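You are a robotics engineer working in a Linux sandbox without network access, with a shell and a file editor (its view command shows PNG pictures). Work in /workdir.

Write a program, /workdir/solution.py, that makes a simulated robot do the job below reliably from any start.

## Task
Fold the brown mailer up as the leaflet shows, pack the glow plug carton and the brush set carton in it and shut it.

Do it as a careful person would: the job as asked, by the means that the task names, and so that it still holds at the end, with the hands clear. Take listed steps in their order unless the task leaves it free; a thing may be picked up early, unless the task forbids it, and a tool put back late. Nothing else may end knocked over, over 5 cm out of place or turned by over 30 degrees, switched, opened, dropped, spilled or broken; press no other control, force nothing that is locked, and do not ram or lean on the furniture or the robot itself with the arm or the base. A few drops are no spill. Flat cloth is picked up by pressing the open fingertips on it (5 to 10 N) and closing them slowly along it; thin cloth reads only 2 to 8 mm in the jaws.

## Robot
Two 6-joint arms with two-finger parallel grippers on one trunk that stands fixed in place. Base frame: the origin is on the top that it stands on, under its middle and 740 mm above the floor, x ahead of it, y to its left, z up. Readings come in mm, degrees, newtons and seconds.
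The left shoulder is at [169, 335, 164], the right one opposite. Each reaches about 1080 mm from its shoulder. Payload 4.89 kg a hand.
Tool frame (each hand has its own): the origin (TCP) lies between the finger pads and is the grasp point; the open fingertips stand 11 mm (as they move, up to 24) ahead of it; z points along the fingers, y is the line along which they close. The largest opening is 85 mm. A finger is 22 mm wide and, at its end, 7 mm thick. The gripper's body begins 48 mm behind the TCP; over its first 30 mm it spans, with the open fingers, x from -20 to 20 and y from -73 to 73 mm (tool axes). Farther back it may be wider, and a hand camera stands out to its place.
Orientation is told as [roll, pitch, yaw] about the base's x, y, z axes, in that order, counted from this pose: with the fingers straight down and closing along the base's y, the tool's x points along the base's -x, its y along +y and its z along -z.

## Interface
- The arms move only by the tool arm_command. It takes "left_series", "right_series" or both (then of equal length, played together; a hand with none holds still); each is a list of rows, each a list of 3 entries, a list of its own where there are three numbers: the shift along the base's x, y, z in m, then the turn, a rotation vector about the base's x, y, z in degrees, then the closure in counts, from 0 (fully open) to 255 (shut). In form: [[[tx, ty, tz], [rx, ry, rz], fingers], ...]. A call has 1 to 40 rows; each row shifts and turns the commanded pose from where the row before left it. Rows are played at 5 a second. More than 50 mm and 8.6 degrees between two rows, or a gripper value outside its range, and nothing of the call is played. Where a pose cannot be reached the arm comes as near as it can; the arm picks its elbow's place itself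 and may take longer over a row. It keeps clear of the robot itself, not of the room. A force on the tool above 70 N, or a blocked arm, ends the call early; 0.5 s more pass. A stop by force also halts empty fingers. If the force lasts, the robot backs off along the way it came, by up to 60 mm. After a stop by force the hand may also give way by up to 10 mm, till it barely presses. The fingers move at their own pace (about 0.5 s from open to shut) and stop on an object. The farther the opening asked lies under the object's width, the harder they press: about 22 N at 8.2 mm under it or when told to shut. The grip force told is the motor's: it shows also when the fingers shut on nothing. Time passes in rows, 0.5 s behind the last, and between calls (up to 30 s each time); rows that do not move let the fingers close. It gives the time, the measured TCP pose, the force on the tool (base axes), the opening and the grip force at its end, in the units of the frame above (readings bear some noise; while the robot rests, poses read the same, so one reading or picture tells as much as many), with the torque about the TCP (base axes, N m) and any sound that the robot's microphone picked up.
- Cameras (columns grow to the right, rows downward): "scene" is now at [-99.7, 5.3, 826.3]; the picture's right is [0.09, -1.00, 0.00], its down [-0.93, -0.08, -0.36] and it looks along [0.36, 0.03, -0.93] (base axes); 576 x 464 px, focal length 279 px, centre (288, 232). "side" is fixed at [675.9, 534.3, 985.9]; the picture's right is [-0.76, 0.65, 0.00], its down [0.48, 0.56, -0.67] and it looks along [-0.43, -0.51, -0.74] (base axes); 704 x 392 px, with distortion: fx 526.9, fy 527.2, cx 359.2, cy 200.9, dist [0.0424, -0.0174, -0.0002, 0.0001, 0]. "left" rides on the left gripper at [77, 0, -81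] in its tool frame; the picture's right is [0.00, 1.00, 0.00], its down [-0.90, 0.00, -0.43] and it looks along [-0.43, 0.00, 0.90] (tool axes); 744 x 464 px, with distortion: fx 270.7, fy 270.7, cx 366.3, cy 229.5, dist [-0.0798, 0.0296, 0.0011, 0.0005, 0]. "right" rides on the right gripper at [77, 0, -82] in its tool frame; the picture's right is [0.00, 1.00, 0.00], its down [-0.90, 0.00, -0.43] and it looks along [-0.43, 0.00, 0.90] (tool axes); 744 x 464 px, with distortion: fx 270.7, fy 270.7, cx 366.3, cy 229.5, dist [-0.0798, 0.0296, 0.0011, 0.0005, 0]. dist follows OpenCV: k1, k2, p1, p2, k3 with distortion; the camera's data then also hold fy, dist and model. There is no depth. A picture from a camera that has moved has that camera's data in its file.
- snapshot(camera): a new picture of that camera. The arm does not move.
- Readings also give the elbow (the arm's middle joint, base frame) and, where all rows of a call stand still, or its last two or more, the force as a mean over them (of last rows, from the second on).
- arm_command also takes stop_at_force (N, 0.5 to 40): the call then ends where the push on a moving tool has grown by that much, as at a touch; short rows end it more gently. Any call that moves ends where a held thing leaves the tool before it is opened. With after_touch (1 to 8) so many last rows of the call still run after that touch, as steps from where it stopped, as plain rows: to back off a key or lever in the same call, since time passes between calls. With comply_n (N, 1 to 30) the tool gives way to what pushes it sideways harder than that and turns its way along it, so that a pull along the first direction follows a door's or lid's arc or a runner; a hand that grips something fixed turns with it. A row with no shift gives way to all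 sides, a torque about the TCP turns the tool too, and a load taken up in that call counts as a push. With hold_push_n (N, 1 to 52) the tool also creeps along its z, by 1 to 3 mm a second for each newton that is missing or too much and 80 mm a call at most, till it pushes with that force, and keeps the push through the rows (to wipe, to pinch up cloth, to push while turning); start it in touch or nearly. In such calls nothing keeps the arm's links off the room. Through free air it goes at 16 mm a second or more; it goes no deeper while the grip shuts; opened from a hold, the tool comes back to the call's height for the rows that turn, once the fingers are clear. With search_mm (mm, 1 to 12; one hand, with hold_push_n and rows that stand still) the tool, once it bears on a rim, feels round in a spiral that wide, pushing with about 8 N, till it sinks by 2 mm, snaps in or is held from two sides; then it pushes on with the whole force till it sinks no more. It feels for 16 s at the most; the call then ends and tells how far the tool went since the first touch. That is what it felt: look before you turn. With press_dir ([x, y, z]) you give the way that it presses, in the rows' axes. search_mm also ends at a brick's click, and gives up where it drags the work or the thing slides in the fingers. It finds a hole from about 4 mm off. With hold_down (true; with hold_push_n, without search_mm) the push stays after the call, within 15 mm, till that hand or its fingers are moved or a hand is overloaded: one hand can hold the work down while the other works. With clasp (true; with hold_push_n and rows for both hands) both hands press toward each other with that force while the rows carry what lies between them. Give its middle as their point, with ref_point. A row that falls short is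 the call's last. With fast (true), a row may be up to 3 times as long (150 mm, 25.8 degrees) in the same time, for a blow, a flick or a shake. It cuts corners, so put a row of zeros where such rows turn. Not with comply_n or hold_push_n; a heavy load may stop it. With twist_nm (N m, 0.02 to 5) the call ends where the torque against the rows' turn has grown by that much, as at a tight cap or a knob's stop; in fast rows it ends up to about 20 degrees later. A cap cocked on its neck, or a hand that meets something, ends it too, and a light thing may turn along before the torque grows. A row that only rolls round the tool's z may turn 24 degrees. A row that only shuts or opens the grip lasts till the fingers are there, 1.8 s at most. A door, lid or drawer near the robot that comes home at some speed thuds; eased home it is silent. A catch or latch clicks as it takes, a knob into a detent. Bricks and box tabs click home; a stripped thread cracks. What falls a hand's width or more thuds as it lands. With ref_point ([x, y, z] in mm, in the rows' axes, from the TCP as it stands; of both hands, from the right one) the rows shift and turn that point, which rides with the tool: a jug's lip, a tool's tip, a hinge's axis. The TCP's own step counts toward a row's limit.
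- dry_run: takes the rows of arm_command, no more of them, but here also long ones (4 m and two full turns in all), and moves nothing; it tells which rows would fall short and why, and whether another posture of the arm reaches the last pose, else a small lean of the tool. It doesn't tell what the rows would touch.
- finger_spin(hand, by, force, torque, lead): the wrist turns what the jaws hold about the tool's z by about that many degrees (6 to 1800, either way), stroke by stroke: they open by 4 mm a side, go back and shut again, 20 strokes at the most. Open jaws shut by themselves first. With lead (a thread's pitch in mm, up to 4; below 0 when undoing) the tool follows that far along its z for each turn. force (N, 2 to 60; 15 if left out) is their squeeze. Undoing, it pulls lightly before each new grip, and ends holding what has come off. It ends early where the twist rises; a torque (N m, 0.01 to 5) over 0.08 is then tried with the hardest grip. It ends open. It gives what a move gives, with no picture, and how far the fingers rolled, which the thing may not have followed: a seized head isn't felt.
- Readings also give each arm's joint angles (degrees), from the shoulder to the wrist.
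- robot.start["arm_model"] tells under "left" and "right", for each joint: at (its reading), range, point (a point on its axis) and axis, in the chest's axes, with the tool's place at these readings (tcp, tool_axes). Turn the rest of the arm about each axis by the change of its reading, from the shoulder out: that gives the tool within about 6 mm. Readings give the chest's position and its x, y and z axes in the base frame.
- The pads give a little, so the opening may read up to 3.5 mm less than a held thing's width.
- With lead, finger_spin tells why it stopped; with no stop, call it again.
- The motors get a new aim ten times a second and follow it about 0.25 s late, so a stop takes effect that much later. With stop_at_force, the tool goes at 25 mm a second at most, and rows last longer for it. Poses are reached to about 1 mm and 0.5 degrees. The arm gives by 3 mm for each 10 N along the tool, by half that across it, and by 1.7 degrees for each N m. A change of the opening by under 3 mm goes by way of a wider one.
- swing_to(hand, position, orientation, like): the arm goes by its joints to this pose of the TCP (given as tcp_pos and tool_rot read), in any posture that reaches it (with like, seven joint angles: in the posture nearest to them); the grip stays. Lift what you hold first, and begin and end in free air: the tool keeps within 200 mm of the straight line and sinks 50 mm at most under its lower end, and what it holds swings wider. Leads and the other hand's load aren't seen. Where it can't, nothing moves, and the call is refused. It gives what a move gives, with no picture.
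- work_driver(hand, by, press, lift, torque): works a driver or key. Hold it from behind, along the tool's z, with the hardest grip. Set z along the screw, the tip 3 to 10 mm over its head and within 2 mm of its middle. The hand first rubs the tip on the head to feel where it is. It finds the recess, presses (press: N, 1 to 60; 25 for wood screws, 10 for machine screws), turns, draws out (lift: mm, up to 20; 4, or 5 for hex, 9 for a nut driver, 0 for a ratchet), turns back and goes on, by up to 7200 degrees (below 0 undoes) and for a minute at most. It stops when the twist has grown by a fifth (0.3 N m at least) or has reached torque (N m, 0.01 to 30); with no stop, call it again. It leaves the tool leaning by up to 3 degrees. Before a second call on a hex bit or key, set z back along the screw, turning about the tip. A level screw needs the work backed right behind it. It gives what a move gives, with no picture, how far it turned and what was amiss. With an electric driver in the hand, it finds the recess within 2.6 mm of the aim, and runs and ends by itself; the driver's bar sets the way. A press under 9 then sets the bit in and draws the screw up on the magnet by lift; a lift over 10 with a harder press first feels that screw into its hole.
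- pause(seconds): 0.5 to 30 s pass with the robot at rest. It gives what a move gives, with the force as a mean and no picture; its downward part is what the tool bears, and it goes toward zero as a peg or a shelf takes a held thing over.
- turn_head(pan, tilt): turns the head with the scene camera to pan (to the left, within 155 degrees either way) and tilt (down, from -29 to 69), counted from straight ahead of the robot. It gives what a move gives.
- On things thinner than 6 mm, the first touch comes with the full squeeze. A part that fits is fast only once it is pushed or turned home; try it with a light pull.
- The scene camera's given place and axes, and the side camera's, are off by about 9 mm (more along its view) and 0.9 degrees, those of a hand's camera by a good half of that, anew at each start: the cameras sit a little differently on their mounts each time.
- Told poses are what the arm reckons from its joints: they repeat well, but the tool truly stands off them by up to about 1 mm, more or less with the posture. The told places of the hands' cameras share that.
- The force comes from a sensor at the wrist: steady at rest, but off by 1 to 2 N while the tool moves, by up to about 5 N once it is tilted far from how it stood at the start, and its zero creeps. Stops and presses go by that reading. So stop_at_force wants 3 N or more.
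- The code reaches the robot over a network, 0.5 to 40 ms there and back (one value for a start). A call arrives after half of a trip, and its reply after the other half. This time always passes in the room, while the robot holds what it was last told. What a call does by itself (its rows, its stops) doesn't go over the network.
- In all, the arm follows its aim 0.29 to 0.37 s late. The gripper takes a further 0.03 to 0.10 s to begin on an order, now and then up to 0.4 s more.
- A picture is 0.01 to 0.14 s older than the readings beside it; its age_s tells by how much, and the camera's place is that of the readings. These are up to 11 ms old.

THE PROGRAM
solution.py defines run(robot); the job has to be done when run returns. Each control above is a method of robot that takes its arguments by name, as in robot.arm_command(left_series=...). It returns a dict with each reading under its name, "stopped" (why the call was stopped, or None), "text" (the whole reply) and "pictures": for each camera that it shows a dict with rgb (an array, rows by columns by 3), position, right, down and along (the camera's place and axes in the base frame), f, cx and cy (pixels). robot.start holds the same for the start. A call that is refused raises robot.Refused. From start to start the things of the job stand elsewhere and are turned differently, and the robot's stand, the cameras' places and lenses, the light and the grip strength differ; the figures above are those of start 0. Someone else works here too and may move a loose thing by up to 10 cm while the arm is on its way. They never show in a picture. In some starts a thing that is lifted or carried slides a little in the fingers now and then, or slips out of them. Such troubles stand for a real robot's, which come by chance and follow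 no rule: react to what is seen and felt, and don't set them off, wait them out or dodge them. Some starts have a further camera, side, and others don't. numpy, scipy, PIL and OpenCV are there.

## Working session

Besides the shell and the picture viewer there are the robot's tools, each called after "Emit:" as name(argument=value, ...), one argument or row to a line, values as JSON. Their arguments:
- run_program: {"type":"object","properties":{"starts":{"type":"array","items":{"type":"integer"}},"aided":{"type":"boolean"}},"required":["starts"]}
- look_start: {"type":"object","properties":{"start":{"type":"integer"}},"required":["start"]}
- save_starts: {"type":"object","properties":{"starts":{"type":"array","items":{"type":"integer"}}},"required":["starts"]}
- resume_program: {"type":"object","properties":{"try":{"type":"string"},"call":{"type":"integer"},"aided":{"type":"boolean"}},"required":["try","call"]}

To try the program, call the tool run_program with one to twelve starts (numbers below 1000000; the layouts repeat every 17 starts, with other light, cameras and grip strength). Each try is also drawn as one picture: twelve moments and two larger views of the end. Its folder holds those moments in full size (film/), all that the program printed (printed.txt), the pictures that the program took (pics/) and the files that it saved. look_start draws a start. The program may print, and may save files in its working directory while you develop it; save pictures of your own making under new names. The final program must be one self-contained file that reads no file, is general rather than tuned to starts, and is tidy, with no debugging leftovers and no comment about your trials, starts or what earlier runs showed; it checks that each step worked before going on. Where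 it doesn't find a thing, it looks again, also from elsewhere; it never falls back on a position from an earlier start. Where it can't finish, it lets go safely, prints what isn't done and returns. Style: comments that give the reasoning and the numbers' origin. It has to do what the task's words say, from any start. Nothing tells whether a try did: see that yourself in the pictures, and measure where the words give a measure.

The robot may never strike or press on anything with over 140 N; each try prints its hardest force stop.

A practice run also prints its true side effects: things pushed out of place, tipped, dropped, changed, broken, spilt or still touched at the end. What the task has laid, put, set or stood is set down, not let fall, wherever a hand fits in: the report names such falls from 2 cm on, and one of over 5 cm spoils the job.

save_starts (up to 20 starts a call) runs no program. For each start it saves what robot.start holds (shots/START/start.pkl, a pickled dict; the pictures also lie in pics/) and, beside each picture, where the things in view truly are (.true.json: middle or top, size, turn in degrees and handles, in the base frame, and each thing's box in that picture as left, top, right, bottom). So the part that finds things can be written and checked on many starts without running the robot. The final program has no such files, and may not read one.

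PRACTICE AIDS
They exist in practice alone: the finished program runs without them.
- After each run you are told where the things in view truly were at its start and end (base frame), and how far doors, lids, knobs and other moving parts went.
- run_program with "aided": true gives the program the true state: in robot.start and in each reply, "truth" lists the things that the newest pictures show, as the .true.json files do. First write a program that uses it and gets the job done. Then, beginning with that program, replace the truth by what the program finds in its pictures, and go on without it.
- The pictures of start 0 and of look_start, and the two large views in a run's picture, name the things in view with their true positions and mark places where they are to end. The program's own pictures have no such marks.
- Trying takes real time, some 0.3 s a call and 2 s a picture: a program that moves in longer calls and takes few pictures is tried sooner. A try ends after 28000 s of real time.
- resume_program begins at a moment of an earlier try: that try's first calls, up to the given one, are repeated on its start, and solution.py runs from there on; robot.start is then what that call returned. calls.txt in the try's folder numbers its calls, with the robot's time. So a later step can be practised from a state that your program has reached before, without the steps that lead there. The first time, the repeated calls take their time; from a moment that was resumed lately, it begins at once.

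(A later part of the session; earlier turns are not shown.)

```bash
cd /workdir; cat src/a_geom.py src/b_arm.py
```

```text
import contextlib
import itertools
from collections import namedtuple

import cv2
import numpy as np
from scipy import ndimage, sparse
from scipy.sparse.csgraph import dijkstra
from scipy.spatial.transform import Rotation

# ---------------------------------------------------------------- geometry (mm, degrees)

HANDS = ('left', 'right')
OTHER = {'left': 'right', 'right': 'left'}
SIGN = {'left': 1, 'right': -1}
UP = np.array([0., 0., 1.])


def vec(*values):
    return np.array(values, float)


def sind(a):
    return np.sin(np.radians(a))


def cosd(a):
    return np.cos(np.radians(a))


def atand(y, x):
    return np.degrees(np.arctan2(y, x))


def wrap(a):
    return (a + 180) % 360 - 180


def dot(a, b):
    return np.einsum('...i,...i', a, b)


def norm(a):
    return np.sqrt(dot(a, a))


def heading(a):
    return np.stack([cosd(a), sind(a), np.zeros(np.shape(a))], -1)


def turn(rotvec):
    return Rotation.from_rotvec(rotvec, degrees=True).as_matrix()


def steps(first, last, most):
    """Evenly spaced values from first to last, at most `most` apart."""
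    return np.linspace(first, last, int(np.ceil(abs(last - first) / most)) + 1)


# A hand's pose: the TCP, the azimuth on which its camera stands, its lean from the vertical
# (a level vector, in degrees, towards where the wrist goes) and the opening.
Pose = namedtuple('Pose', 'tcp cam lean w')


def tool_axes(cam, lean):
    return turn(np.cross(UP, lean)) @ np.stack([heading(cam), heading(cam - 90), -UP], 1)


def tip_length(w):
    """How far the fingertips stand ahead of the TCP: they swing on links, 11 open to 24 shut."""
    return np.sqrt(57.15 ** 2 - (w / 2 - 5.6) ** 2) - 33.25


class Frame:
    """A frame on the table. With s = -1 its Y is mirrored, so one recipe serves both sides."""

    def __init__(self, x, y, angle, s=1):
        self.origin, self.angle, self.s = vec(x, y, 0), angle, s
        self.place = vec(x, y, angle)
        self.axes = np.stack([heading(angle), s * heading(angle + 90), UP], 1)

    def side(self, s):
        return Frame(*self.place, s)

    def world(self, points):
        return self.origin + np.asarray(points, float) @ self.axes.T

    def local(self, points):
        return (np.asarray(points, float) - self.origin) @ self.axes

    def tip(self, point, cam, w=0, lean=(0, 0), off=(0, 0)):
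        """The pose with the fingertips' middle, or the spot `off` from it (tool x, y), at point."""
        cam, lean = self.angle + self.s * cam, self.axes @ vec(*lean, 0)
        spot = vec(off[0], self.s * off[1], tip_length(w))
        return Pose(self.world(point) - tool_axes(cam, lean) @ spot, cam, lean, w)


HERE = np.zeros((1, 3))


def carried(places, points):
    """The points of a frame, for that frame at each of the places (x, y, angle)."""
    (x, y, angle), (u, v, z) = places.T[..., None], np.asarray(points, float).T
    return np.stack([x + u * cosd(angle) - v * sind(angle), y + u * sind(angle) + v * cosd(angle), z + 0 * x], -1)


def withdrawn(pose, by):
    """The pose drawn back along the fingers."""
    return pose._replace(tcp=pose.tcp - by * tool_axes(pose.cam, pose.lean)[:, 2])


def raised(pose, by):
    return pose._replace(tcp=pose.tcp + by * UP)


# ---------------------------------------------------------------- the mailer
# The blank as measured in pictures of it. Origin: middle of the base, X towards the lid.

CARD = 3.0
Panel = namedtuple('Panel', 'parent hinge azimuth outline')


def make_panels():
    def whole(half):
        return half + [(x, -y) for x, y in half[::-1]]

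    panels = {
        'base': Panel(None, None, None, whole([(-54, 90.5), (54, 90.5)])),
        'front': Panel('base', (-54, 0), 180, whole([(-119, 87), (-54, 87)])),
        'back': Panel('base', (54, 0), 0, whole([(54, 87), (119, 87)])),
        'lid': Panel('back', (119, 0), 0, whole([(119, 80), (224, 80)])),
        'tuck': Panel('lid', (224, 0), 0, whole([(224, 74.5), (270, 74.5), (282, 60)]))}
    ear = [(57.5, 87), (116.5, 87), (115, 113), (101, 137.5), (57.5, 137.5)]
    wing = [(122, 80), (125, 95), (134, 109), (146, 121.5), (165, 135), (198, 135), (217, 80)]
    for s in (1, -1):
        for name, parent, outline in (
                ('front ear', 'front', [(-x, y) for x, y in ear]),
                ('back ear', 'back', ear),
                ('wing', 'lid', wing),
                ('outer', 'base', [(-55.5, 90.5), (55.5, 90.5), (55.5, 155.5), (-55.5, 155.5)]),
                ('top', ('outer', s), [(-55.5, 155.5), (55.5, 155.5), (51.5, 162), (-51.5, 162)]),
                ('inner', ('top', s), [(-51.5, 162), (51.5, 162), (48.5, 225.5), (-48.5, 225.5)])):
            panels[name, s] = Panel(parent, (0, s * outline[0][1]), s * 90, [(x, s * y) for x, y in outline])
    return panels


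PANELS = make_panels()


def placed(folds):
    """Each panel's rotation and shift in the mailer's frame, for these fold angles."""
    places = {'base': (np.eye(3), np.zeros(3))}
    for name, panel in PANELS.items():
        if panel.parent:
            fold = turn(np.cross(heading(panel.azimuth), UP) * folds.get(name, 0))
            hinge = vec(*panel.hinge, CARD / 2)
            rotation, shift = places[panel.parent]
            places[name] = rotation @ fold, rotation @ (hinge - fold @ hinge) + shift
    return places


def rim_points(outline, spacing):
    """Points round a flat outline, and the outward normal at each."""
    points, normals = [], []
    corners = np.array([(*corner, 0) for corner in outline], float)
    for a, b in zip(corners, np.roll(corners, -1, 0)):
        count = int(np.ceil(norm(b - a) / spacing))
        normal = np.cross(b - a, UP) / norm(b - a)
        points += [a + (b - a) * (i + 0.5) / count for i in range(count)]
        normals += [normal * np.sign(normal @ (a - corners.mean(0)))] * count
    return np.array(points), np.array(normals)


def card_points(folds):
    """Corners and edge points of all panels, in the mailer's frame."""
    return np.vstack([np.vstack([rim_points(PANELS[name].outline, 45)[0], np.pad(PANELS[name].outline, ((0, 0), (0, 1)))])
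                      @ rotation.T + shift for name, (rotation, shift) in placed(folds).items()])
# ---------------------------------------------------------------- the arms' reach
# Link lengths as robot.start['arm_model'] gives them; the radii wrap the links.

ARM_BASE = vec(60, -420, 164)
LINK_RADII = vec(70, 60, 52, 58, 42, 42, 42, 42, 20, 20, 13, 13)
# What the robot's own guard keeps free round each link, as dry runs tell it.
GUARD = vec(28, 25, 25, 22, 18, 22, 0, -8, -8, -8, -8, -8)
GUARDS = np.maximum.outer(GUARD, GUARD)
MAST = (np.array([[(0, 0, 0), (-60, 0, 85), (-10, 0, 100)]], float),
        np.array([[(0, 0, 50), (25, 0, 85), (-165, 0, 700)]], float), vec(45, 30, 24))
Posture = namedtuple('Posture', 'pan elbow roll links')


def posture(hand, pose, places=HERE):
    """The arm's elbow-up posture for the pose, carried to each of the places; its links as capsules."""
    mirror = vec(1, -SIGN[hand], 1)
    axes = tool_axes(pose.cam, pose.lean)
    tcp, ahead, aside = np.moveaxis(carried(places, pose.tcp + np.array([0 * UP, axes[:, 2], axes[:, 0]])) * mirror, 1, 0)
    tz, tx = ahead - tcp, aside - tcp
    base, flange = ARM_BASE + 0 * tcp, tcp - 242 * tz
    d = flange - base
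    pan = atand(d[:, 1], d[:, 0]) - np.degrees(np.arcsin(np.minimum(1, 134 / norm(d[:, :2]))))
    out, across = heading(pan), heading(pan + 90)
    link = np.cross(tz, across)
    link /= norm(link)[:, None]
    wrist2 = flange - 100 * link
    wrist1 = wrist2 - 127 * across
    x, z = dot(wrist1 - base, out), (wrist1 - base)[:, 2]
    bend = np.degrees(np.arccos(np.clip((x * x + z * z - 425 ** 2 - 392 ** 2) / (2 * 425 * 392), -1, 1)))
    rise = (atand(x, z) - atand(392 * sind(bend), 425 + 392 * cosd(bend)))[:, None]
    elbow = base + 425 * (sind(rise) * out + cosd(rise) * UP)
    ty, half = np.cross(tz, tx), pose.w / 2
    knuckles, camera = tcp - 62 * tz, tcp - 90 * tz + 77 * tx
    ends = [(base - 164 * UP, base), (base, base + 150 * across),
            (base + 138 * across, elbow + 138 * across), (elbow, elbow + 150 * across),
            (elbow + 7 * across, wrist1), (wrist1 - 10 * across, wrist2),
            (wrist2 - 15 * link, flange), (flange - 15 * tz, tcp - 100 * tz),
            (knuckles - (42 + half / 4) * ty, knuckles + (42 + half / 4) * ty),
            (camera - 10 * ty, camera + 10 * ty),
            (tcp + half * ty + 10 * tz, tcp + (half + 15) * ty - 35 * tz),
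            (tcp - half * ty + 10 * tz, tcp - (half + 15) * ty - 35 * tz)]
    first, last = (np.stack(end, 1) * mirror for end in zip(*ends))
    roll = atand(dot(np.cross(tx, link), tz), -dot(link, tx))
    return Posture(-SIGN[hand] * pan, bend, roll, (first, last, LINK_RADII))


def gap(one, other, guard=0):
    """The least distance between two sets of capsules."""
    u, v = (one[1] - one[0])[:, :, None], (other[1] - other[0])[:, None]
    w = one[0][:, :, None] - other[0][:, None]
    uu, uv, vv, uw, vw = dot(u, u) + 1e-6, dot(u, v), dot(v, v) + 1e-6, dot(u, w), dot(v, w)
    t = np.clip((uv * vw - vv * uw) / (uu * vv - uv * uv + 1e-6), 0, 1)
    k = np.clip((uv * t + vw) / vv, 0, 1)
    t = np.clip((uv * k - uw) / uu, 0, 1)
    return (norm(w + t[..., None] * u - k[..., None] * v) - one[2][:, None] - other[2] - guard).min((1, 2))


def ball_gap(points, links):
    """The least distance between points and a set of capsules."""
    along, offset = (links[1] - links[0])[:, None], points[:, :, None] - links[0][:, None]
    share = np.clip(dot(offset, along) / dot(along, along), 0, 1)
    return (norm(offset - share[..., None] * along) - links[2]).min((1, 2))


# ---------------------------------------------------------------- moving the hands

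class Trouble(Exception):
    """A step did not go as meant."""


def blend(a, b, t):
    return Pose(*[p + (q - p) * t for p, q in zip(a[:3], b[:3])], b.w)


def unwound(hand, pose):
    """The wrist cannot roll the camera through the way the arm points: count it from there."""
    pan = posture(hand, pose).pan[0]
    return pose._replace(cam=pan + (pose.cam - pan) % 360)


def sampled(hand, way, step, swing):
    """The poses along a way, no more than step mm and swing degrees apart."""
    way = [unwound(hand, pose) for pose in way]
    path = []
    for a, b in zip(way, way[1:]):
        turned = np.hypot(b.cam - a.cam, norm(b.lean - a.lean))
        count = int(max(1, np.ceil(max(norm(b.tcp - a.tcp) / step, turned / swing) - 1e-6)))
        path += [blend(a, b, i / count) for i in range(1, count + 1)]
    return path


class Hands:
    def __init__(self, robot):
        self.robot, self.reading = robot, robot.start
        self.heard = ''
        self.opening = {h: 0 if self.reading[h + '_finger_force'] > 5 else self.width(h) for h in HANDS}
        self.aim = {h: self.pose(h) for h in HANDS}

    def width(self, hand):
        return self.reading[hand + '_gripper_width']

    def force(self, hand):
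        return vec(*self.reading[hand + '_force'])

    def axes(self, hand):
        told = Rotation.from_euler('xyz', self.reading[hand + '_tool_rot'], degrees=True)
        return told.as_matrix() @ np.diag([-1., 1, -1])

    def pose(self, hand):
        axes = self.axes(hand)
        back = -axes[:, 2]
        level = vec(back[0], back[1], 0)
        lean = level * atand(norm(level), back[2]) / max(norm(level), 1e-9)
        camera = turn(-np.cross(UP, lean)) @ axes[:, 0]
        return Pose(vec(*self.reading[hand + '_tcp_pos']), atand(camera[1], camera[0]), lean, self.opening[hand])

    def fingertips(self, hand):
        return self.pose(hand).tcp + tip_length(self.width(hand)) * self.axes(hand)[:, 2]

    def series(self, hand, path):
        """Rows count from the last aim, from which a loaded arm gives way."""
        rows = []
        for last, pose in zip([self.aim[hand], *path], path):
            change = tool_axes(pose.cam, pose.lean) @ tool_axes(last.cam, last.lean).T
            rows.append([((pose.tcp - last.tcp) / 1000).tolist(),
                         Rotation.from_matrix(change).as_rotvec(degrees=True).tolist(),
                         int(round(255 * max(0, 1 - pose.w / 85.2)))])
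        return {hand + '_series': rows}

    def can(self, hand, *way):
        """Whether the robot's own check lets the hand go this way."""
        path = sampled(hand, [self.aim[hand], *way], 110, 25)
        return 'would fall short' not in self.robot.dry_run(**self.series(hand, path[:40]))['text']

    def play(self, hand, path, **options):
        self.reading = self.robot.arm_command(**self.series(hand, path), **options)
        self.heard += self.reading['text']
        self.opening[hand] = path[-1].w
        self.aim[hand] = path[-1]
        stopped = self.reading['stopped']
        if stopped or 'measured one' in self.reading['text']:
            # Both arms now count from where they stand, so a hand that was pressing must press anew.
            pressed, self.aim = self.aim[OTHER[hand]], {h: self.pose(h) for h in HANDS}
            if norm(pressed.tcp - self.aim[OTHER[hand]].tcp) > 2.5:
                self.play(OTHER[hand], [pressed])
        return stopped

    def move(self, hand, *way, step=45, swing=8.2):
        """Go through the poses. A call also ends when something comes off the fingers, or at a jolt
        in the hand that holds the work down: then go on."""
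        path = sampled(hand, [self.aim[hand], *way], step, swing)
        for _ in range(8):
            part, path = path[:40], path[40:]
            stopped = self.play(hand, part)
            if 'out of reach' in self.reading['text'] and norm(self.pose(hand).tcp - part[-1].tcp) > 12:
                raise Trouble(f'the {hand} arm fell short')
            if stopped:
                if 'left the tool' not in stopped and f'({OTHER[hand]} hand)' not in stopped:
                    raise Trouble(f'the {hand} arm was stopped: {stopped}')
                here = self.pose(hand)
                nearest = int(np.argmin([norm(pose.tcp - here.tcp) for pose in part]))
                path = sampled(hand, [here, part[nearest]], step, swing) + part[nearest + 1:] + path
            if not path:
                return
        raise Trouble(f'the {hand} arm keeps stopping')

    def weigh(self, hand, pose, **pace):
        """Go to the pose and read the force there: rows that stand still give it as a mean."""
        self.move(hand, pose, pose, pose, pose, **pace)
        return self.force(hand)

    def feel(self, hand, pose, force):
        """Go slowly towards the pose; True if the hand touched something on the way."""
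        path = sampled(hand, [self.aim[hand], pose], 5, 8.2)
        return bool(self.play(hand, path, stop_at_force=force))

    def grip(self, hand, w):
        self.move(hand, self.aim[hand]._replace(w=w))

    def settle(self, hand):
        """For a hand in free air: count from where it is, which takes out any lasting lag."""
        self.aim[hand] = self.pose(hand)

    def wait(self, seconds):
        self.reading = self.robot.pause(seconds=seconds)
```

```bash
cd /workdir; cat src/c_moves.py
```

```text
# ---------------------------------------------------------------- the hand movements of each fold
# All are given in the mailer's frame, with the working hand on its +Y side.

# A crease springs back to 0.6 of the angle at which it was held for some seconds, so each is
# held at about 152 degrees to stand square afterwards. Only the tuck is spared that: the lid has
# no latch and stays shut by the friction of the tuck, which must keep its spring.
DWELL = 6
STANDING = {'front': 88, 'back': 88, 'tuck': 15}
EARS = ('back ear', 'front ear')
FLAP = ('outer', 'top', 'inner')
OPEN = {'lid': -25, 'tuck': 58}
EDGE = {'front': 65, 'tuck': 58}


def rest_pose(hand):
    """Out of the other arm's way, looking back at the work: the mat, not the brown floor, is then behind it."""
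    return Pose(vec(410, SIGN[hand] * 320, 335), -SIGN[hand] * 120, 50 * heading(SIGN[hand] * 60), 0)


def second_view(hand, middle):
    """Over the blank with the camera turned half round from rest: the two pictures tell its mount's error."""
    return Pose(vec(np.clip(middle[0] + 40, 270, 330), middle[1] / 2 + SIGN[hand] * 50, 310), SIGN[hand] * 90, 0 * UP, 0)


def idle_poses(hand):
    """At rest, or swung outwards so that the other arm can reach in beside this one's foot."""
    s = SIGN[hand]
    return [rest_pose(hand)] + [Pose(vec(60, s * 420, 380) + 370 * heading(s * a), s * (a + 200), 0 * UP, 0) for a in (0, 55, 110)]


def against(f, panel, folds, point, cam, lean=(0, 0)):
    """The shut fingertips (22 x 14 mm) laid against the outside of a panel, at this flat point."""
    rotation, shift = placed(folds)[panel]
    outward = -rotation[:, 2]
    along = outward @ tool_axes(cam, vec(*lean, 0))
    reach = 11 * abs(along[0]) + 7 * abs(along[1]) + 12 * max(0, along[2])
    return f.tip(rotation @ vec(*point, 0) + shift + reach * outward, cam, 0, lean)


def edge_pose(f, panel, y, cam, u, a=0):
    """The side of the shut fingertips at u from the hinge of a panel's free edge that stands at angle a."""
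    hinge, azimuth = {'front': (-54, 180), 'tuck': (224, 0)}[panel]
    out = heading(azimuth)
    point = vec(hinge, y, CARD / 2) + (u * cosd(a) + 1.8 * sind(a)) * out + (u * sind(a) - 1.8 * cosd(a)) * UP
    return f.tip(point, cam, 0, a / 5 * out[:2], off=(-11 * np.sign(cosd(cam - azimuth)), 0))


# The blank's inner corners, where a fingertip cannot slide off, and the way into each.
NOOKS = (((236, 82.5), 225), ((67.5, 145.5), 225), ((-67.5, 145.5), 315))


def push_way(f, nook, direction, length, cam):
    """Shoving the flat blank by an inner corner, the fingertips just clear of the table."""
    spot, inward = vec(*nook[0], 1.2), heading(nook[1])
    start = f.tip(spot - 9 * inward, cam)
    return [raised(start, 40), start, f.tip(spot, cam), f.tip(spot + length * heading(direction), cam)]


def edge_hold(f, panel, y):
    """On the base, in line with the push on that edge, leaning away from it."""
    return f.tip((30, y, CARD), 90, 0, (8, 0)) if panel == 'front' else f.tip((20, y, CARD), 90, 0, (-10, 0))


def corner_hold(f, cam):
    """On the base's far corner, the fingers wide apart so that the mailer cannot turn under them."""
    return f.tip((25, -62, CARD), cam, 75, (6, 0))


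def flap_hold(f, y):
    """On the far side flap, beyond the ears, so that the lid can lie over the base."""
    return f.tip((0, y, CARD), -90, 72, (0, (y + 205) * -0.6))


def slope(panel, folds):
    """The angle between the table and the front wall or the tuck."""
    return sum(folds.get(name, 0) for name in {'front': ('front',), 'tuck': ('back', 'lid', 'tuck')}[panel])


def pinch_pose(f, panel, folds, y, cam, slant, r=24, w=0, aside=0):
    """Pinching the front wall or the tuck at this slant, r from its crease; aside counts outwards."""
    rotation, shift = placed(folds)[panel]
    crease = rotation @ vec(PANELS[panel].hinge[0], y, CARD / 2) + shift
    out = heading(PANELS[panel].azimuth)
    tips = crease + (r * cosd(slant) + aside * sind(slant)) * out + (r * sind(slant) - aside * cosd(slant)) * UP
    return f.tip(tips, cam, w, (90 - slant) * out[:2])


def catch_way(f, panel, folds, y, cam=90):
    """Down over the panel's free edge. If the panel lies low, the outer finger gets under it and draws it up."""
    slant = np.clip(slope(panel, folds), 62, 110)
    low = EDGE[panel] * sind(max(0, slant - slope(panel, folds)))
    closing = [pinch_pose(f, panel, folds, y, cam, slant, 24 + t * low / 3.5, t * (38 + low / 3), t * 0.55 * low)
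               for t in (1, 0.75, 0.5, 0.25, 0)]
    return [withdrawn(closing[0], 65), *closing]


def carry_pose(f, back, cam, r=24):
    """Holding the tuck, with lid and back wall stretched in line at this angle."""
    return pinch_pose(f, 'tuck', {'back': back}, 0, cam, np.interp(back, (0, 28, 80, 115), (62, 88, 92, 104)), r)


def back_sweep(f, cam):
    """The fingertip starts near the tuck's end and climbs: friction then lifts the card instead of
    buckling it. Once the lid is clear of the knuckles it slides down to the wall itself."""
    def at(a, r):
        return against(f, 'back', {'back': a}, (54 + r, 10), cam)
    there = [raised(at(38, 192), 130)] + [at(a, min(204, 177 + 0.4 * a)) for a in steps(38, 128, 7.5)]
    there += [at(128, 150), at(128, 100), at(130, 50), at(145, 50), at(170, 50)]
    back = [at(140, 50), at(128, 50), at(126, 200)] + [at(a, 204) for a in steps(118, 78, 8)]
    return there, back + [raised(back[-1], 60)]


def front_sweep(f, cam):
    def at(a):
        return against(f, 'front', {'front': a}, (-54 - max(50, 64 - a / 4), 60), cam, (-15, 6))
    start = f.tip((-134, 60, 7), cam, 0, (-15, 6))
    there = [withdrawn(start, 90), start] + [at(a) for a in steps(22, 161, 10)]
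    return there, [at(a) for a in (135, 115, 95, 75)] + [withdrawn(at(70), 60)]


def ear_sweep(f, ear):
    x, lean = (82, (-18, 42)) if ear == 'back ear' else (-80, (-8, 25))

    def at(a):
        return against(f, (ear, 1), {**STANDING, (ear, 1): a}, (x, 127), 180, lean)
    start = f.tip((np.sign(x) * 92, 150, 28), 180, 0, lean)
    there = [withdrawn(start, 70), start] + [at(a) for a in steps(-25, 153, 12)]
    return there, [at(a) for a in (135, 115, 95, 75)] + [withdrawn(at(70), 70)]


def wing_sweep(f):
    lean = (-32, 35)

    def at(a):
        return against(f, ('wing', 1), {**STANDING, ('wing', 1): a}, (164, 122), 180, lean)
    start = f.tip((88, 130, 112), 180, 0, lean)
    there = [withdrawn(start, 90), start] + [at(a) for a in steps(-20, 153, 12)]
    return there, [at(a) for a in (135, 115, 95, 75)] + [withdrawn(at(70), 70)]


def clamp_pose(f, z=CARD, w=0, tilt=0):
    """Pinching the front wall down at its foot; tilt rocks the mailer about its far side."""
    arm = vec(0, 40.5, z)
    return f.tip(vec(-54, -90.5, 0) + turn(vec(tilt, 0, 0)) @ arm, -90, w, (0, -tilt))


def clamp_way(f):
    """In from the front, where the knuckles pass the tuck."""
    return [f.tip((-90, -50, 130), -90, 32), f.tip((-75, -50, 82), -90, 32), clamp_pose(f, 76, 32), clamp_pose(f, 8, 32)]


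def roll_way(f):
    """One finger raises the side flap, tips it over the ears and draws it down inside, the other
    backing the wall. It keeps its place on the card: dragged inwards, a fingertip folds up."""
    def at(y, z, w=30, lean=20, back=7):
        return f.tip((-20, y, z), 180, w, (-6, lean), off=(0, -w / 2 - back))

    def about(y, z, a, r):
        """The spot r from the hinge (y, z) on the outside of card that stands at angle a."""
        return y + r * cosd(a) + 1.5 * sind(a), z + r * sind(a) - 1.5 * cosd(a)
    enter = [at(245, 110, 0), at(245, 13, 0), at(219, 13, 0)]
    rise = [at(83 + 136 * cosd(a), 136 * sind(a) - 20, 0 if a < 35 else 30) for a in steps(16, 65, 7)]
    rise += [at(*about(90.5, 1.5, a, r)) for a, r in ((72, 108), (80, 103), (88, 100))]
    tip = [at(*about(90.5, 66.5, a, 34), 30, 29 - a / 10) for a in steps(100, 160, 15)]
    tip += [at(*about(84, 67, a, 20.5), w, lean, 0)
            for a, w, lean in ((170, 30, 12), (185, 30, 12), (200, 30, 11), (215, 30, 9), (232, 30, 6))]
    home = [lock_pose(f, 42, 30, 10, 81), lock_pose(f, 34, 34, 22, 80), lock_pose(f, 26, 34, 35, 80)]
    home += [lock_pose(f, z, w, 35, y) for z, w, y in ((26, 27, 83), (27.5, 20, 85), (29, 13, 86.5), (31, 0, 87.3))]
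    return enter, rise, tip, home


def lock_pose(f, z, w, lean=35, y=87.3):
    """Astride the side wall, leaning so far that the palm meets its top before the fingertips meet the base."""
    return f.tip((-21 + 1.5 * lean, y, z), 180, w, (-lean, 0))


def nudge_way(f):
    """A fingertip behind the wing rocks the back wall forward: it then settles at its most upright."""
    return [f.tip((x, 108, z), 180) for x, z in ((105, 215), (105, 135), (56, 135), (100, 135), (100, 215))]


def rim_hold(f):
    """On the outer half of the far side wall's top, outside the wing's path."""
    return f.tip((5, -92, 68), -90, 0, (0, -15), off=(-3, 0))


def opening_way(f, folds, y):
    """Holding the tuck, pull the lid back and bend the tuck forward at once; then ease both."""
    def at(lid, tuck):
        return pinch_pose(f, 'tuck', {'back': 89, 'lid': lid}, y, 90, 89 + lid + tuck)
    return ([at(*a) for a in np.linspace((folds['lid'], folds['tuck']), (-62, 110), 9)],
            [at(*a) for a in np.linspace((-55, 100), (-27, 64), 4)])


def fork_pose(f, lid, tuck, w=38, hinge=(53, 66.5)):
    """Fingers astride the lid's front corner: one sets the lid's angle, one the tuck's."""
    lean = np.interp(lid, (0, 55, 80), (24, -8, 0))
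    corner = vec(*hinge) + 105 * vec(-sind(lid), cosd(lid))
    normals = np.array([(cosd(a), sind(a)) for a in (lid, lid + tuck)])
    across = normals @ vec(cosd(lean), -sind(lean))
    x, z = np.linalg.solve(normals, normals @ corner + CARD / 2 - across * vec(w, -w) / 2)
    return f.tip((x, 0, z), 90, w, (lean, 0))


Carton = namedtuple('Carton', 'name colour size')
CARTONS = (Carton('glow plug carton', 'yellow', (110, 52, 18)), Carton('brush set carton', 'blue', (78, 48, 19)))


def carton_grasp(f, carton, cam, lean, shut=False):
    """Across the carton's width, the fingertips 7 mm over the table; f has X along the carton."""
    open_ = f.tip((0, 0, 7 + 11 * sind(abs(lean))), cam, carton.size[1], (lean, 0))
    return open_._replace(w=0 if shut else carton.size[1] + 24)


def carton_corners(carton):
    return vec(*carton.size) * vec((1, 1, 0), (1, -1, 0), (-1, -1, 0), (-1, 1, 0)) / 2


def carton_shove(f, carton, direction, length, cam, lean):
    """The shut fingers push through the carton's middle."""
    ahead = heading(direction)
    touch = -(abs(ahead) @ carton.size / 2 + 9) * ahead + (5 + 11 * sind(norm(lean))) * UP
    start, end = (f.tip(touch + by * ahead, cam, 0, lean) for by in (-12, length))
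    return [raised(start, 45), start, end, raised(f.tip(touch + (length - 12) * ahead, cam, 0, lean), 45)]


def pack_pose(f, carton, cam):
    """Holding the carton along the box with its underside at the table's level."""
    return f.tip((0, 0, 7), cam, carton.size[1])._replace(w=0)


# What each step asks of the arms, for the planner: the holding hand's pose, and telling poses of
# the working hand, each with the folds that the mailer has then.

def front_edge_needs(f, folds, y, cam):
    return edge_hold(f, 'front', y), [(edge_pose(f, 'front', y, cam, 73), folds),
                                      (edge_pose(f, 'front', y, cam, 65, 80), {**folds, 'front': 80})]


def tuck_edge_needs(f, folds, y, cam):
    return edge_hold(f, 'tuck', y), [(edge_pose(f, 'tuck', y, cam, 66), folds),
                                     (edge_pose(f, 'tuck', y, cam, 58, 80), {**folds, 'tuck': 80})]


def front_needs(f, folds, holding_cam, cam):
    there = front_sweep(f, cam)[0]
    return corner_hold(f, holding_cam), [(there[1], folds), (there[-1], {**folds, 'front': 154})]


def back_needs(f, folds, y, cam):
    there = back_sweep(f, cam)[0]
    poses = [(there[-1], 154), (there[13], 128), (there[1], 60)] + [(carry_pose(f, a, cam), a) for a in (80, 115)]
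    return flap_hold(f, y), [(catch_way(f, 'tuck', folds, 0, cam)[1], folds)] + [(pose, {**folds, 'back': a}) for pose, a in poses]


def side_needs(f, folds):
    enter, rise, tip, home = roll_way(f)
    poses = [way[i] for way in (ear_sweep(f, EARS[0])[0], ear_sweep(f, EARS[1])[0], wing_sweep(f)[0]) for i in (1, 9, -1)]
    poses += [enter[1], tip[4], home[0], lock_pose(f, 1, 0)]
    return clamp_pose(f), [(pose, folds) for pose in poses] + [(rise[4], {**folds, ('outer', 1): 45})]


def open_needs(f, folds, y):
    there = opening_way(f, folds, y)[0]
    return rim_hold(f), [(there[0], folds), (there[-1], {**folds, 'lid': -62, 'tuck': 110})]


def shut_needs(f, folds):
    return rim_hold(f), [(fork_pose(f, lid, 115), {**folds, 'lid': lid, 'tuck': 115}) for lid in (0, 55, 80)]


def handle_needs(f, folds, panel, y):
    return None, [(pose, folds) for pose in catch_way(f, panel, folds, y)[3::-3]]


def front_handle_needs(f, folds, y):
    return handle_needs(f, folds, 'front', y)


def tuck_handle_needs(f, folds, y):
    return handle_needs(f, folds, 'tuck', y)


# The front wall has a thumb notch in its middle.
OPTIONS = {front_edge_needs: [(y, cam) for y in (28, -28, 58, -58) for cam in (180, 0)],
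           tuck_edge_needs: [(y, cam) for y in (0, 42, -42) for cam in (0, 180)],
           front_needs: [(holding_cam, cam) for holding_cam in (0, 180) for cam in (90, 180)],
           back_needs: [(y, cam) for y in (-205, -175) for cam in (90, -90)],
           side_needs: [()], open_needs: [(25,)], shut_needs: [()],
           front_handle_needs: [(26,), (-26,), (58,), (-58,)], tuck_handle_needs: [(0,), (40,), (-40,)]}
```

```bash
cd /workdir; cat src/f_job.py
```

```text
# ---------------------------------------------------------------- the job

RAISED, SQUARE = 13, 83


class Job:
    def __init__(self, robot):
        self.robot, self.hands = robot, Hands(robot)
        self.frame, self.planner, self.trying = None, None, None
        self.folds, self.errors = dict.fromkeys(FOLDS, 0), np.zeros(18)
        self.cartons, self.packed, self.locked = {}, [], set()

    # ------------------------------------------------------------ looking

    def view(self, camera):
        picture = self.robot.snapshot(camera=camera)['pictures'][camera]
        links = [posture(hand, self.hands.pose(hand)).links for hand in HANDS] + [MAST]
        links = [np.concatenate([part[i][0] if i < 2 else part[i] for part in links]) for i in range(3)]
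        return View(camera, picture, links, self.errors.reshape(3, 6)[CAMERAS.index(camera)])

    def views_from_above(self):
        views = []
        for hand in HANDS:
            self.travel(hand, second_view(hand, self.frame.world((60, 0, 0))), (310, 380))
            views.append(self.view(hand))
            self.retire(hand)
        return views

    def spot_cartons(self, views):
        """Note the places of the cartons that these pictures show; returns those cartons."""
        found = {carton: carton_in(views, carton, self.planner.room.inside > -15) for carton in CARTONS if carton not in self.packed}
        found = {carton: place for carton, place in found.items() if place is not None}
        self.cartons.update(found)
        return found

    def seek(self, carton):
        """Look for a carton with all cameras, swinging the arms aside in turn till it shows."""
        for poses in zip(*(idle_poses(hand) for hand in HANDS)):
            for hand, pose in zip(HANDS, poses):
                self.retire(hand, pose)
            found = self.spot_cartons([self.view(camera) for camera in CAMERAS])
            if carton in found:
                break
        for hand in HANDS:
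            self.retire(hand)
        if carton not in found and carton not in self.spot_cartons(self.views_from_above()):
            raise Trouble(f'the {carton.name} was not found')

    def look(self):
        """With both hands at rest: find the mailer's place and folds anew."""
        views = [self.view(camera) for camera in CAMERAS]
        found = mailer_in(views, self.frame.place, self.folds, self.errors)
        if not found:
            views += self.views_from_above()
            found = mailer_in(views, self.frame.place, self.folds, self.errors)
        self.robot.keep(views, self.folds, self.frame, found, mailer_in.stats)
        if not found:
            raise Trouble('the mailer cannot be made out')
        self.frame, self.folds = Frame(*found[0]), found[1]
        self.spot_cartons(views)

    def confirm(self, hand):
        """Just before this hand comes down on the mailer: make sure that it still lies where it did."""
        found = mailer_in([self.view('scene'), self.view(OTHER[hand])], self.frame.place, self.folds, self.errors)
        if found and effort(self.frame.place, found[0]) > 9:
            raise Trouble('the mailer has been moved')

    def footprint(self, carton):
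        return filled(Frame(*self.cartons[carton]).world(carton_corners(carton)))

    def blank(self):
        """The part of the plan that the mailer covers."""
        return np.any([filled(self.frame.world(np.pad(PANELS[name].outline, ((0, 0), (0, 1))) @ rotation.T + shift))
                       for name, (rotation, shift) in placed(self.folds).items()], 0)

    def arrange(self, handled=None):
        """Tell the planner what is in the way: of the mailer, or else of the carton that is handled."""
        self.planner.room.arrange([self.footprint(carton) for carton in self.cartons if carton != handled],
                                  handled and self.blank())

    def survey(self):
        """Find the table, the things on it and the cameras' errors."""
        hands = self.hands
        self.robot.turn_head(pan=0, tilt=69)
        views = [self.view('scene')]
        for hand in HANDS:
            here = hands.pose(hand)
            hands.move(hand, here._replace(tcp=vec(*here.tcp[:2], 380)))
        for hand in sorted(HANDS, key=lambda hand: -SIGN[hand] * hands.pose(hand).tcp[1]):
            hands.move(hand, raised(rest_pose(hand), 50), rest_pose(hand))
        views += [self.view(camera) for camera in CAMERAS]
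        room = Room(views)
        self.frame, self.planner = Frame(*blank_in(views, room.inside > 0)), Planner(room)
        self.spot_cartons(views)
        room.furnish(views, np.any([self.blank(), *map(self.footprint, self.cartons)], 0))
        views += self.views_from_above()
        place, self.errors = calibrated(views, self.frame.place)
        self.frame = Frame(*place)
        self.robot.keep(views, self.folds, self.frame, (place, self.folds), calibrated.n)
        self.spot_cartons(views)
        for carton in CARTONS:
            if carton not in self.cartons:
                self.seek(carton)
        room.furnish(views[:4], np.any([self.blank(), *map(self.footprint, self.cartons)], 0))

    # ------------------------------------------------------------ getting about

    def travel(self, hand, pose, heights=(275, 350, 440)):
        hands = self.hands
        hands.settle(hand)
        points = self.frame.world(card_points(self.folds))
        routes = self.planner.routes(hand, hands.pose(hand), pose, hands.pose(OTHER[hand]), points[points[:, 2] > 12], heights)
        way = next((way for way in routes if hands.can(hand, *way)), None)
        if way:
            hands.move(hand, *way)
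        if norm(hands.pose(hand).tcp - pose.tcp) > 6:
            raise Trouble(f'the {hand} arm finds no way to where it should go')

    def retire(self, hand, pose=None):
        pose = pose or rest_pose(hand)
        if norm(self.hands.pose(hand).tcp - pose.tcp) > 10:
            self.travel(hand, pose)

    def hold(self, hand, pose, force, draw=0 * UP):
        """Press the work down, drawing it sideways with the force `draw` only: the table's friction
        is a third of the load. The arm gives 1 mm for 3 N, so it goes on pressing while the other works."""
        hands = self.hands
        self.travel(hand, withdrawn(pose, 100))
        self.confirm(hand)
        free = hands.weigh(hand, withdrawn(pose, 15))
        hands.move(hand, *[raised(pose, z) for z in steps(4, -2, 1.5)])
        for share in (0.5, 0.8, 1, 1):
            surplus = hands.force(hand) - free - share * (force * UP - draw)
            hands.weigh(hand, hands.aim[hand]._replace(tcp=hands.aim[hand].tcp + np.clip(surplus / (4, 4, 3.2), -4, 4)), step=1.5)
        if (hands.force(hand) - free)[2] < force / 2:
            raise Trouble('the holding hand met nothing')

    def let_go(self, hand):
        self.hands.move(hand, withdrawn(self.hands.pose(hand), 100))
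        self.retire(hand)

    def clear_hands(self):
        """After a mishap: open the fingers, draw back along them and go to rest."""
        hands = self.hands
        for hand in sorted(HANDS, key=lambda hand: abs(hands.force(hand)[2])):
            hands.settle(hand)
            pose = hands.pose(hand)
            if pose.tcp[2] < 240:
                pose = pose._replace(w=max(hands.width(hand) + 12, 30) if hands.width(hand) > 1 else 0)
                hands.move(hand, pose, withdrawn(pose, 90), step=20)
        for hand in (*HANDS, HANDS[0]):
            with contextlib.suppress(Trouble):
                self.retire(hand)

    def prepare(self, step, then=None):
        """Slide the mailer to a fit place for the step, if need be. Returns the way to do it."""
        for _ in range(4):
            step = step._replace(folds=dict(self.folds))
            way = self.planner.ways(step, self.frame)[0]
            if way.margin >= ENOUGH:
                break
            panel, handle = ('front', front_handle_needs) if self.folds['front'] > RAISED else ('tuck', tuck_handle_needs)
            slide = slope(panel, self.folds) > RAISED and self.planner.slide(handle, step, then, self.frame)
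            if not slide:
                break
            self.trying = (handle, *slide[0][1:])
            self.slide(panel, *slide)
            self.look()
        print(step.needs.__name__, way, self.frame.place)
        self.trying = (step.needs, *way[1:])
        if way.margin < -3:
            raise Trouble('no place was found where the arms can do the next step')
        return way.hand, self.frame.side(way.s), way.option

    def pinch(self, hand, way):
        """Close on a panel. Returns by how much the fingers were held off, which later poses must add."""
        hands = self.hands
        self.travel(hand, way[0])
        hands.move(hand, *way[1:], way[-1], step=20)
        if not 1.5 < hands.width(hand) < 9:
            raise Trouble('the fingers did not close on the card')
        return hands.pose(hand).tcp - way[-1].tcp

    def release(self, hand):
        free = self.hands.aim[hand]._replace(w=30)
        self.hands.move(hand, free, free, withdrawn(free, 70), step=25)

    def slide(self, panel, grip, places):
        hands, hand = self.hands, grip.hand
        print('slide', grip, np.array(places).round().tolist())

        def way(place):
            return catch_way(Frame(*place, grip.s), panel, self.folds, *grip.option)
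        lift = max(0, self.pinch(hand, way(places[0]))[2])
        path = [place for a, b in zip(places, places[1:]) for place in between(a, b, int(effort(a, b) / 22) + 2)[1:]]
        hands.move(hand, *[raised(way(place)[-1], lift + 1) for place in (places[0], *path)], step=30)
        hands.move(hand, raised(way(places[-1])[-1], lift))
        self.release(hand)
        self.frame = Frame(*places[-1])
        self.retire(hand)

    # ------------------------------------------------------------ the cartons

    def reach(self, hand, idle, poses):
        """Bring the hand to the first of these low poses, if it can go through them all."""
        try:
            self.retire(OTHER[hand], idle)
            self.travel(hand, poses[0], (150, 90, 275, 350))
        except Trouble:
            return False
        return self.hands.can(hand, *poses[1:])

    def grasp(self, carton, grasp):
        """From just above the carton: look whether it is still there, go down and close on it."""
        hands, hand, before = self.hands, grasp.hand, self.cartons[carton]
        place = carton_in([self.view(hand)], carton, norm(PLAN - before * (1, 1, 0)) < 70)
        print('hover', before, place)
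        if place is None:
            return False
        place[2] = before[2] + wrap(2 * (place[2] - before[2])) / 2
        if effort(before, place) > 40:
            return False
        pose = carton_grasp(Frame(*place), carton, grasp.cam, grasp.lean)
        hands.move(hand, raised(pose, 30))
        if not hands.feel(hand, pose, 8):
            hands.grip(hand, 0)
            if abs(hands.width(hand) - carton.size[1] + 1) < 5:
                return True
        hands.move(hand, hands.aim[hand]._replace(w=pose.w), raised(pose, 45))
        return False

    def pick(self, carton, suits):
        """Take the carton up with a grasp that suits, first shoving it to where that can be done."""
        hands = self.hands
        for _ in range(6):
            self.arrange(carton)
            place = self.cartons[carton]
            grasps, worth = self.planner.grasps(carton, place[None])
            fit = (grasps[i] for i in np.argsort(-worth[:, 0]) if worth[i, 0] > 0 and suits(grasps[i]))
            for grasp in itertools.islice(fit, 3):
                pose = carton_grasp(Frame(*place), carton, grasp.cam, grasp.lean)
                print('grasp', carton.name, place, grasp.hand, grasp.idle.tcp, grasp[2:], worth.max())
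                if self.reach(grasp.hand, grasp.idle, [raised(pose, 45), pose]):
                    if self.grasp(carton, grasp):
                        return grasp
                    break
            else:
                hand, _, poses = next((nudge for nudge in self.planner.nudges(carton, place)[:5] if self.reach(*nudge)), (None,) * 3)
                if not hand:
                    break
                print('nudge', carton.name, place, hand, poses[2].tcp - poses[1].tcp)
                hands.move(hand, *poses[1:], step=15)
            self.seek(carton)
        raise Trouble(f'the {carton.name} could not be picked up')

    def park(self, carton):
        """Put the carton out of the blank's way, where it is easily picked up again."""
        hands = self.hands
        self.arrange(carton)
        while aloofness(self.cartons[carton]) < 0 or self.planner.grasps(carton, self.cartons[carton][None])[1].max() < 10:
            grasp = self.pick(carton, lambda grasp: self.planner.parking(carton, grasp) is not None)
            hand, spot = grasp.hand, self.planner.parking(carton, grasp)
            print('park', spot)
            down = carton_grasp(Frame(*spot), carton, grasp.cam, grasp.lean, shut=True)
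            self.travel(hand, raised(down, 26), (55, 130))
            hands.move(hand, raised(down, 0.5), step=13)
            hands.grip(hand, carton.size[1] + 24)
            hands.move(hand, raised(hands.pose(hand), 45))
            self.cartons[carton] = spot
            self.retire(hand)
            self.retire(OTHER[hand])
            self.look()
            self.arrange(carton)

    # ------------------------------------------------------------ the walls

    def lift_edge(self, panel, needs, then=None, top=80):
        """Press a fingertip's side against the card's edge and take it up by friction."""
        hands, length = self.hands, EDGE[panel]
        hand, f, (y, cam) = self.prepare(Step(needs, None), then)
        first = max(0, slope(panel, self.folds) - 2)

        def at(u, a=first):
            return edge_pose(f, panel, y, cam, u, a)
        outward = at(1).tcp - at(0).tcp
        self.hold(OTHER[hand], edge_hold(f, panel, y), 35, 5.5 * outward * vec(1, 1, 0))
        self.travel(hand, raised(at(length + 8), 100))
        free = hands.weigh(hand, raised(at(length + 8), 12))
        if (hands.weigh(hand, at(length + 8), step=4) - free)[2] > 7:
            raise Trouble(f'the fingers came down on the {panel} instead of beside it')
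        u = length - 1.5
        for _ in range(7):
            push = (hands.weigh(hand, at(u), step=5) - free) @ outward
            if push > 10:
                break
            u -= min((12.5 - push) / 2.8, 3)
        else:
            raise Trouble(f'the edge of the {panel} was not felt')
        u += (push - 13) / 2.8
        hands.move(hand, *[at(u - 1.5 * a / top, 0.96 * a) for a in (3, 7, 12, 18, *steps(25, top, 7.5)) if a > first])
        hands.wait(2)
        hands.move(hand, at(length + 8, top - 12), at(length + 20, 48), raised(at(length + 20, 48), 40), step=20)
        self.folds[panel] = 38
        self.retire(hand)
        self.let_go(OTHER[hand])

    def sweep(self, hand, there, back):
        self.travel(hand, there[0])
        self.hands.move(hand, there[1])
        self.hands.move(hand, *there[2:], step=25)
        self.hands.wait(DWELL)
        self.robot.snapshot(camera='scene')
        self.hands.move(hand, *back, step=30)

    def square_front(self, then):
        hand, f, (holding_cam, cam) = self.prepare(Step(front_needs, None), then)
        self.hold(OTHER[hand], corner_hold(f, holding_cam), 32)
        self.sweep(hand, *front_sweep(f, cam))
        self.folds.update({'front': STANDING['front'], ('front ear', 1): -22, ('front ear', -1): -22})
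        self.retire(hand)
        self.let_go(OTHER[hand])

    def square_back(self):
        """The tuck is the handle by which lid and back wall are drawn up, till a finger can get behind them."""
        hands = self.hands
        hand, f, (y, cam) = self.prepare(Step(back_needs, None), Step(side_needs, STANDING))
        self.hold(OTHER[hand], flap_hold(f, y), 32)
        if self.folds['back'] < 50:
            way = catch_way(f, 'tuck', self.folds, 0, cam)
            r = 24 + 1.5 - self.pinch(hand, way) @ tool_axes(way[-1].cam, way[-1].lean)[:, 2]
            first = self.folds['back'] + 0.6 * self.folds['lid']
            hands.move(hand, *[carry_pose(f, a, cam, r) for a in steps(first, 115, 7.5)])
            hands.wait(3)
            hands.move(hand, *[carry_pose(f, a, cam, r) for a in steps(107, 64, 9)])
            self.release(hand)
            self.folds.update(back=62, lid=0, tuck=STANDING['tuck'])
        self.sweep(hand, *back_sweep(f, cam))
        self.folds.update({'back': STANDING['back'], ('back ear', 1): -20, ('back ear', -1): -20})
        self.retire(hand)
        self.let_go(OTHER[hand])

    def first_edge(self):
        """The flat blank has no handle yet: it is shoved until one of its two ends can be lifted."""
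        edges = [Step(needs, dict(self.folds)) for needs in (front_edge_needs, tuck_edge_needs)]
        for _ in range(5):
            front, tuck = (self.planner.ways(step, self.frame)[0].margin for step in edges)
            push = max(tuck, front) < ENOUGH and self.planner.push(self.frame, edges)
            if not push:
                break
            hand, way = push
            print('push', hand, self.frame.local(way[2].tcp), way[3].tcp - way[2].tcp)
            self.travel(hand, way[0])
            self.hands.move(hand, *way[1:], raised(way[-1], 40), step=12)
            self.retire(hand)
            self.look()
        self.lift_edge(*(('tuck', tuck_edge_needs) if tuck >= min(front, ENOUGH) else ('front', front_edge_needs)))

    def next_wall(self):
        """Do what the front and back walls still lack; False if they stand."""
        front, tuck = slope('front', self.folds), slope('tuck', self.folds)
        if max(front, tuck) <= RAISED:
            self.first_edge()
        elif front <= RAISED:
            self.lift_edge('front', front_edge_needs, Step(front_needs, {**self.folds, 'front': 38}))
        elif front < SQUARE:
            self.square_front(Step(tuck_edge_needs if tuck <= RAISED else back_needs, {**self.folds, 'front': 88}))
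        elif tuck <= RAISED:
            self.lift_edge('tuck', tuck_edge_needs, Step(back_needs, {**self.folds, 'tuck': 38}))
        elif self.folds['back'] < SQUARE:
            self.square_back()
        else:
            return False
        return True

    def persist(self, advance, tries):
        """Go on with a stage until it has nothing left to do, looking after every move."""
        for _ in range(tries):
            self.trying = None
            try:
                if not advance():
                    return
                self.planner.barred = []
            except Trouble as trouble:
                print('mishap:', trouble)
                self.planner.barred.append(self.trying)
                self.clear_hands()
            self.look()
        raise Trouble('too many attempts failed')

    # ------------------------------------------------------------ the sides

    def close_side(self, sides):
        hands = self.hands
        hand, f, _ = self.prepare(Step(side_needs, None, sides))
        holder, way = OTHER[hand], clamp_way(f)
        self.travel(holder, way[0])
        hands.move(holder, *way[1:], step=25)
        hands.grip(holder, 0)
        hands.move(holder, clamp_pose(f, 8), clamp_pose(f, -2), step=4)
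        for ear in EARS:
            self.sweep(hand, *ear_sweep(f, ear))
            self.folds[ear, f.s] = 90
        self.roll(hand, f)
        self.folds.update({(name, f.s): 90 for name in FLAP})
        self.sweep(hand, *wing_sweep(f))
        self.folds['wing', f.s] = 90
        self.retire(hand)
        hands.move(holder, clamp_pose(f, 8), *way[::-1], step=25)
        self.retire(holder)
        self.look()
        return f.s

    def roll(self, hand, f):
        hands, holder = self.hands, OTHER[hand]
        enter, rise, tip, home = roll_way(f)
        hands.move(holder, clamp_pose(f, 8), clamp_pose(f, 8, 0, 8), step=4, swing=2)
        self.robot.snapshot(camera='scene')
        self.travel(hand, enter[0])
        hands.move(hand, *enter[1:], step=20)
        hands.move(holder, clamp_pose(f, 8), clamp_pose(f, -4), step=4, swing=2)
        hands.move(hand, *rise, step=20)
        hands.move(hand, *tip, step=10)
        self.robot.snapshot(camera='scene')
        hands.heard = ''
        hands.move(hand, *home[:3], step=10, swing=5)
        hands.move(hand, *home[3:], step=1.5)
        self.robot.snapshot(camera='scene')
        for z, step in ((12, 4), (6, 2), (1, 2)):
            hands.move(hand, lock_pose(f, z, 0), step=step)
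        print('clicks', hands.heard.count('click'))
        hands.move(hand, lock_pose(f, 16, 0), lock_pose(f, 16, 30), lock_pose(f, 45, 30, 15), lock_pose(f, 100, 30, 6))
        if hands.heard.count('click') < 2:
            self.robot.snapshot(camera='scene')
            raise Trouble('no click')

    # ------------------------------------------------------------ packing and shutting

    def open_lid(self):
        hands = self.hands
        hand, f, (y,) = self.prepare(Step(open_needs, None), Step(shut_needs, {**self.folds, **OPEN}))
        self.hold(OTHER[hand], rim_hold(f), 22)
        self.pinch(hand, catch_way(f, 'tuck', self.folds, y))
        there, back = opening_way(f, self.folds, y)
        hands.move(hand, *there, step=15)
        hands.wait(DWELL)
        self.robot.snapshot(camera='scene')
        hands.move(hand, *back, step=15)
        self.release(hand)
        self.folds.update(OPEN)
        self.retire(hand)
        self.let_go(OTHER[hand])

    def pack(self, carton):
        hands, f = self.hands, self.frame

        def best_pose(hand):
            poses = [pack_pose(f, carton, cam) for cam in (90, -90)]
            return max((self.planner.free_margin(hand, [pose, raised(pose, 95)])[0], i, pose) for i, pose in enumerate(poses))[::2]
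        grasp = self.pick(carton, lambda grasp: grasp.lean == 0 and best_pose(grasp.hand)[0] > 0)
        hand, pose = grasp.hand, best_pose(grasp.hand)[1]
        self.retire(OTHER[hand])
        floor = CARD + sum(other.size[2] for other in self.packed)
        over = raised(pose, 90)
        self.travel(hand, over._replace(tcp=over.tcp - 30 * f.axes[:, 0]), (110, 275))
        hands.move(hand, over, raised(pose, 45), step=20)
        print('touch', hands.feel(hand, raised(pose, floor), 5))
        self.robot.snapshot(camera='scene')
        hands.grip(hand, carton.size[1] + 7)
        hands.move(hand, over._replace(w=carton.size[1] + 7), step=20)
        self.view(hand)
        self.packed.append(carton)
        del self.cartons[carton]
        self.retire(hand)
```

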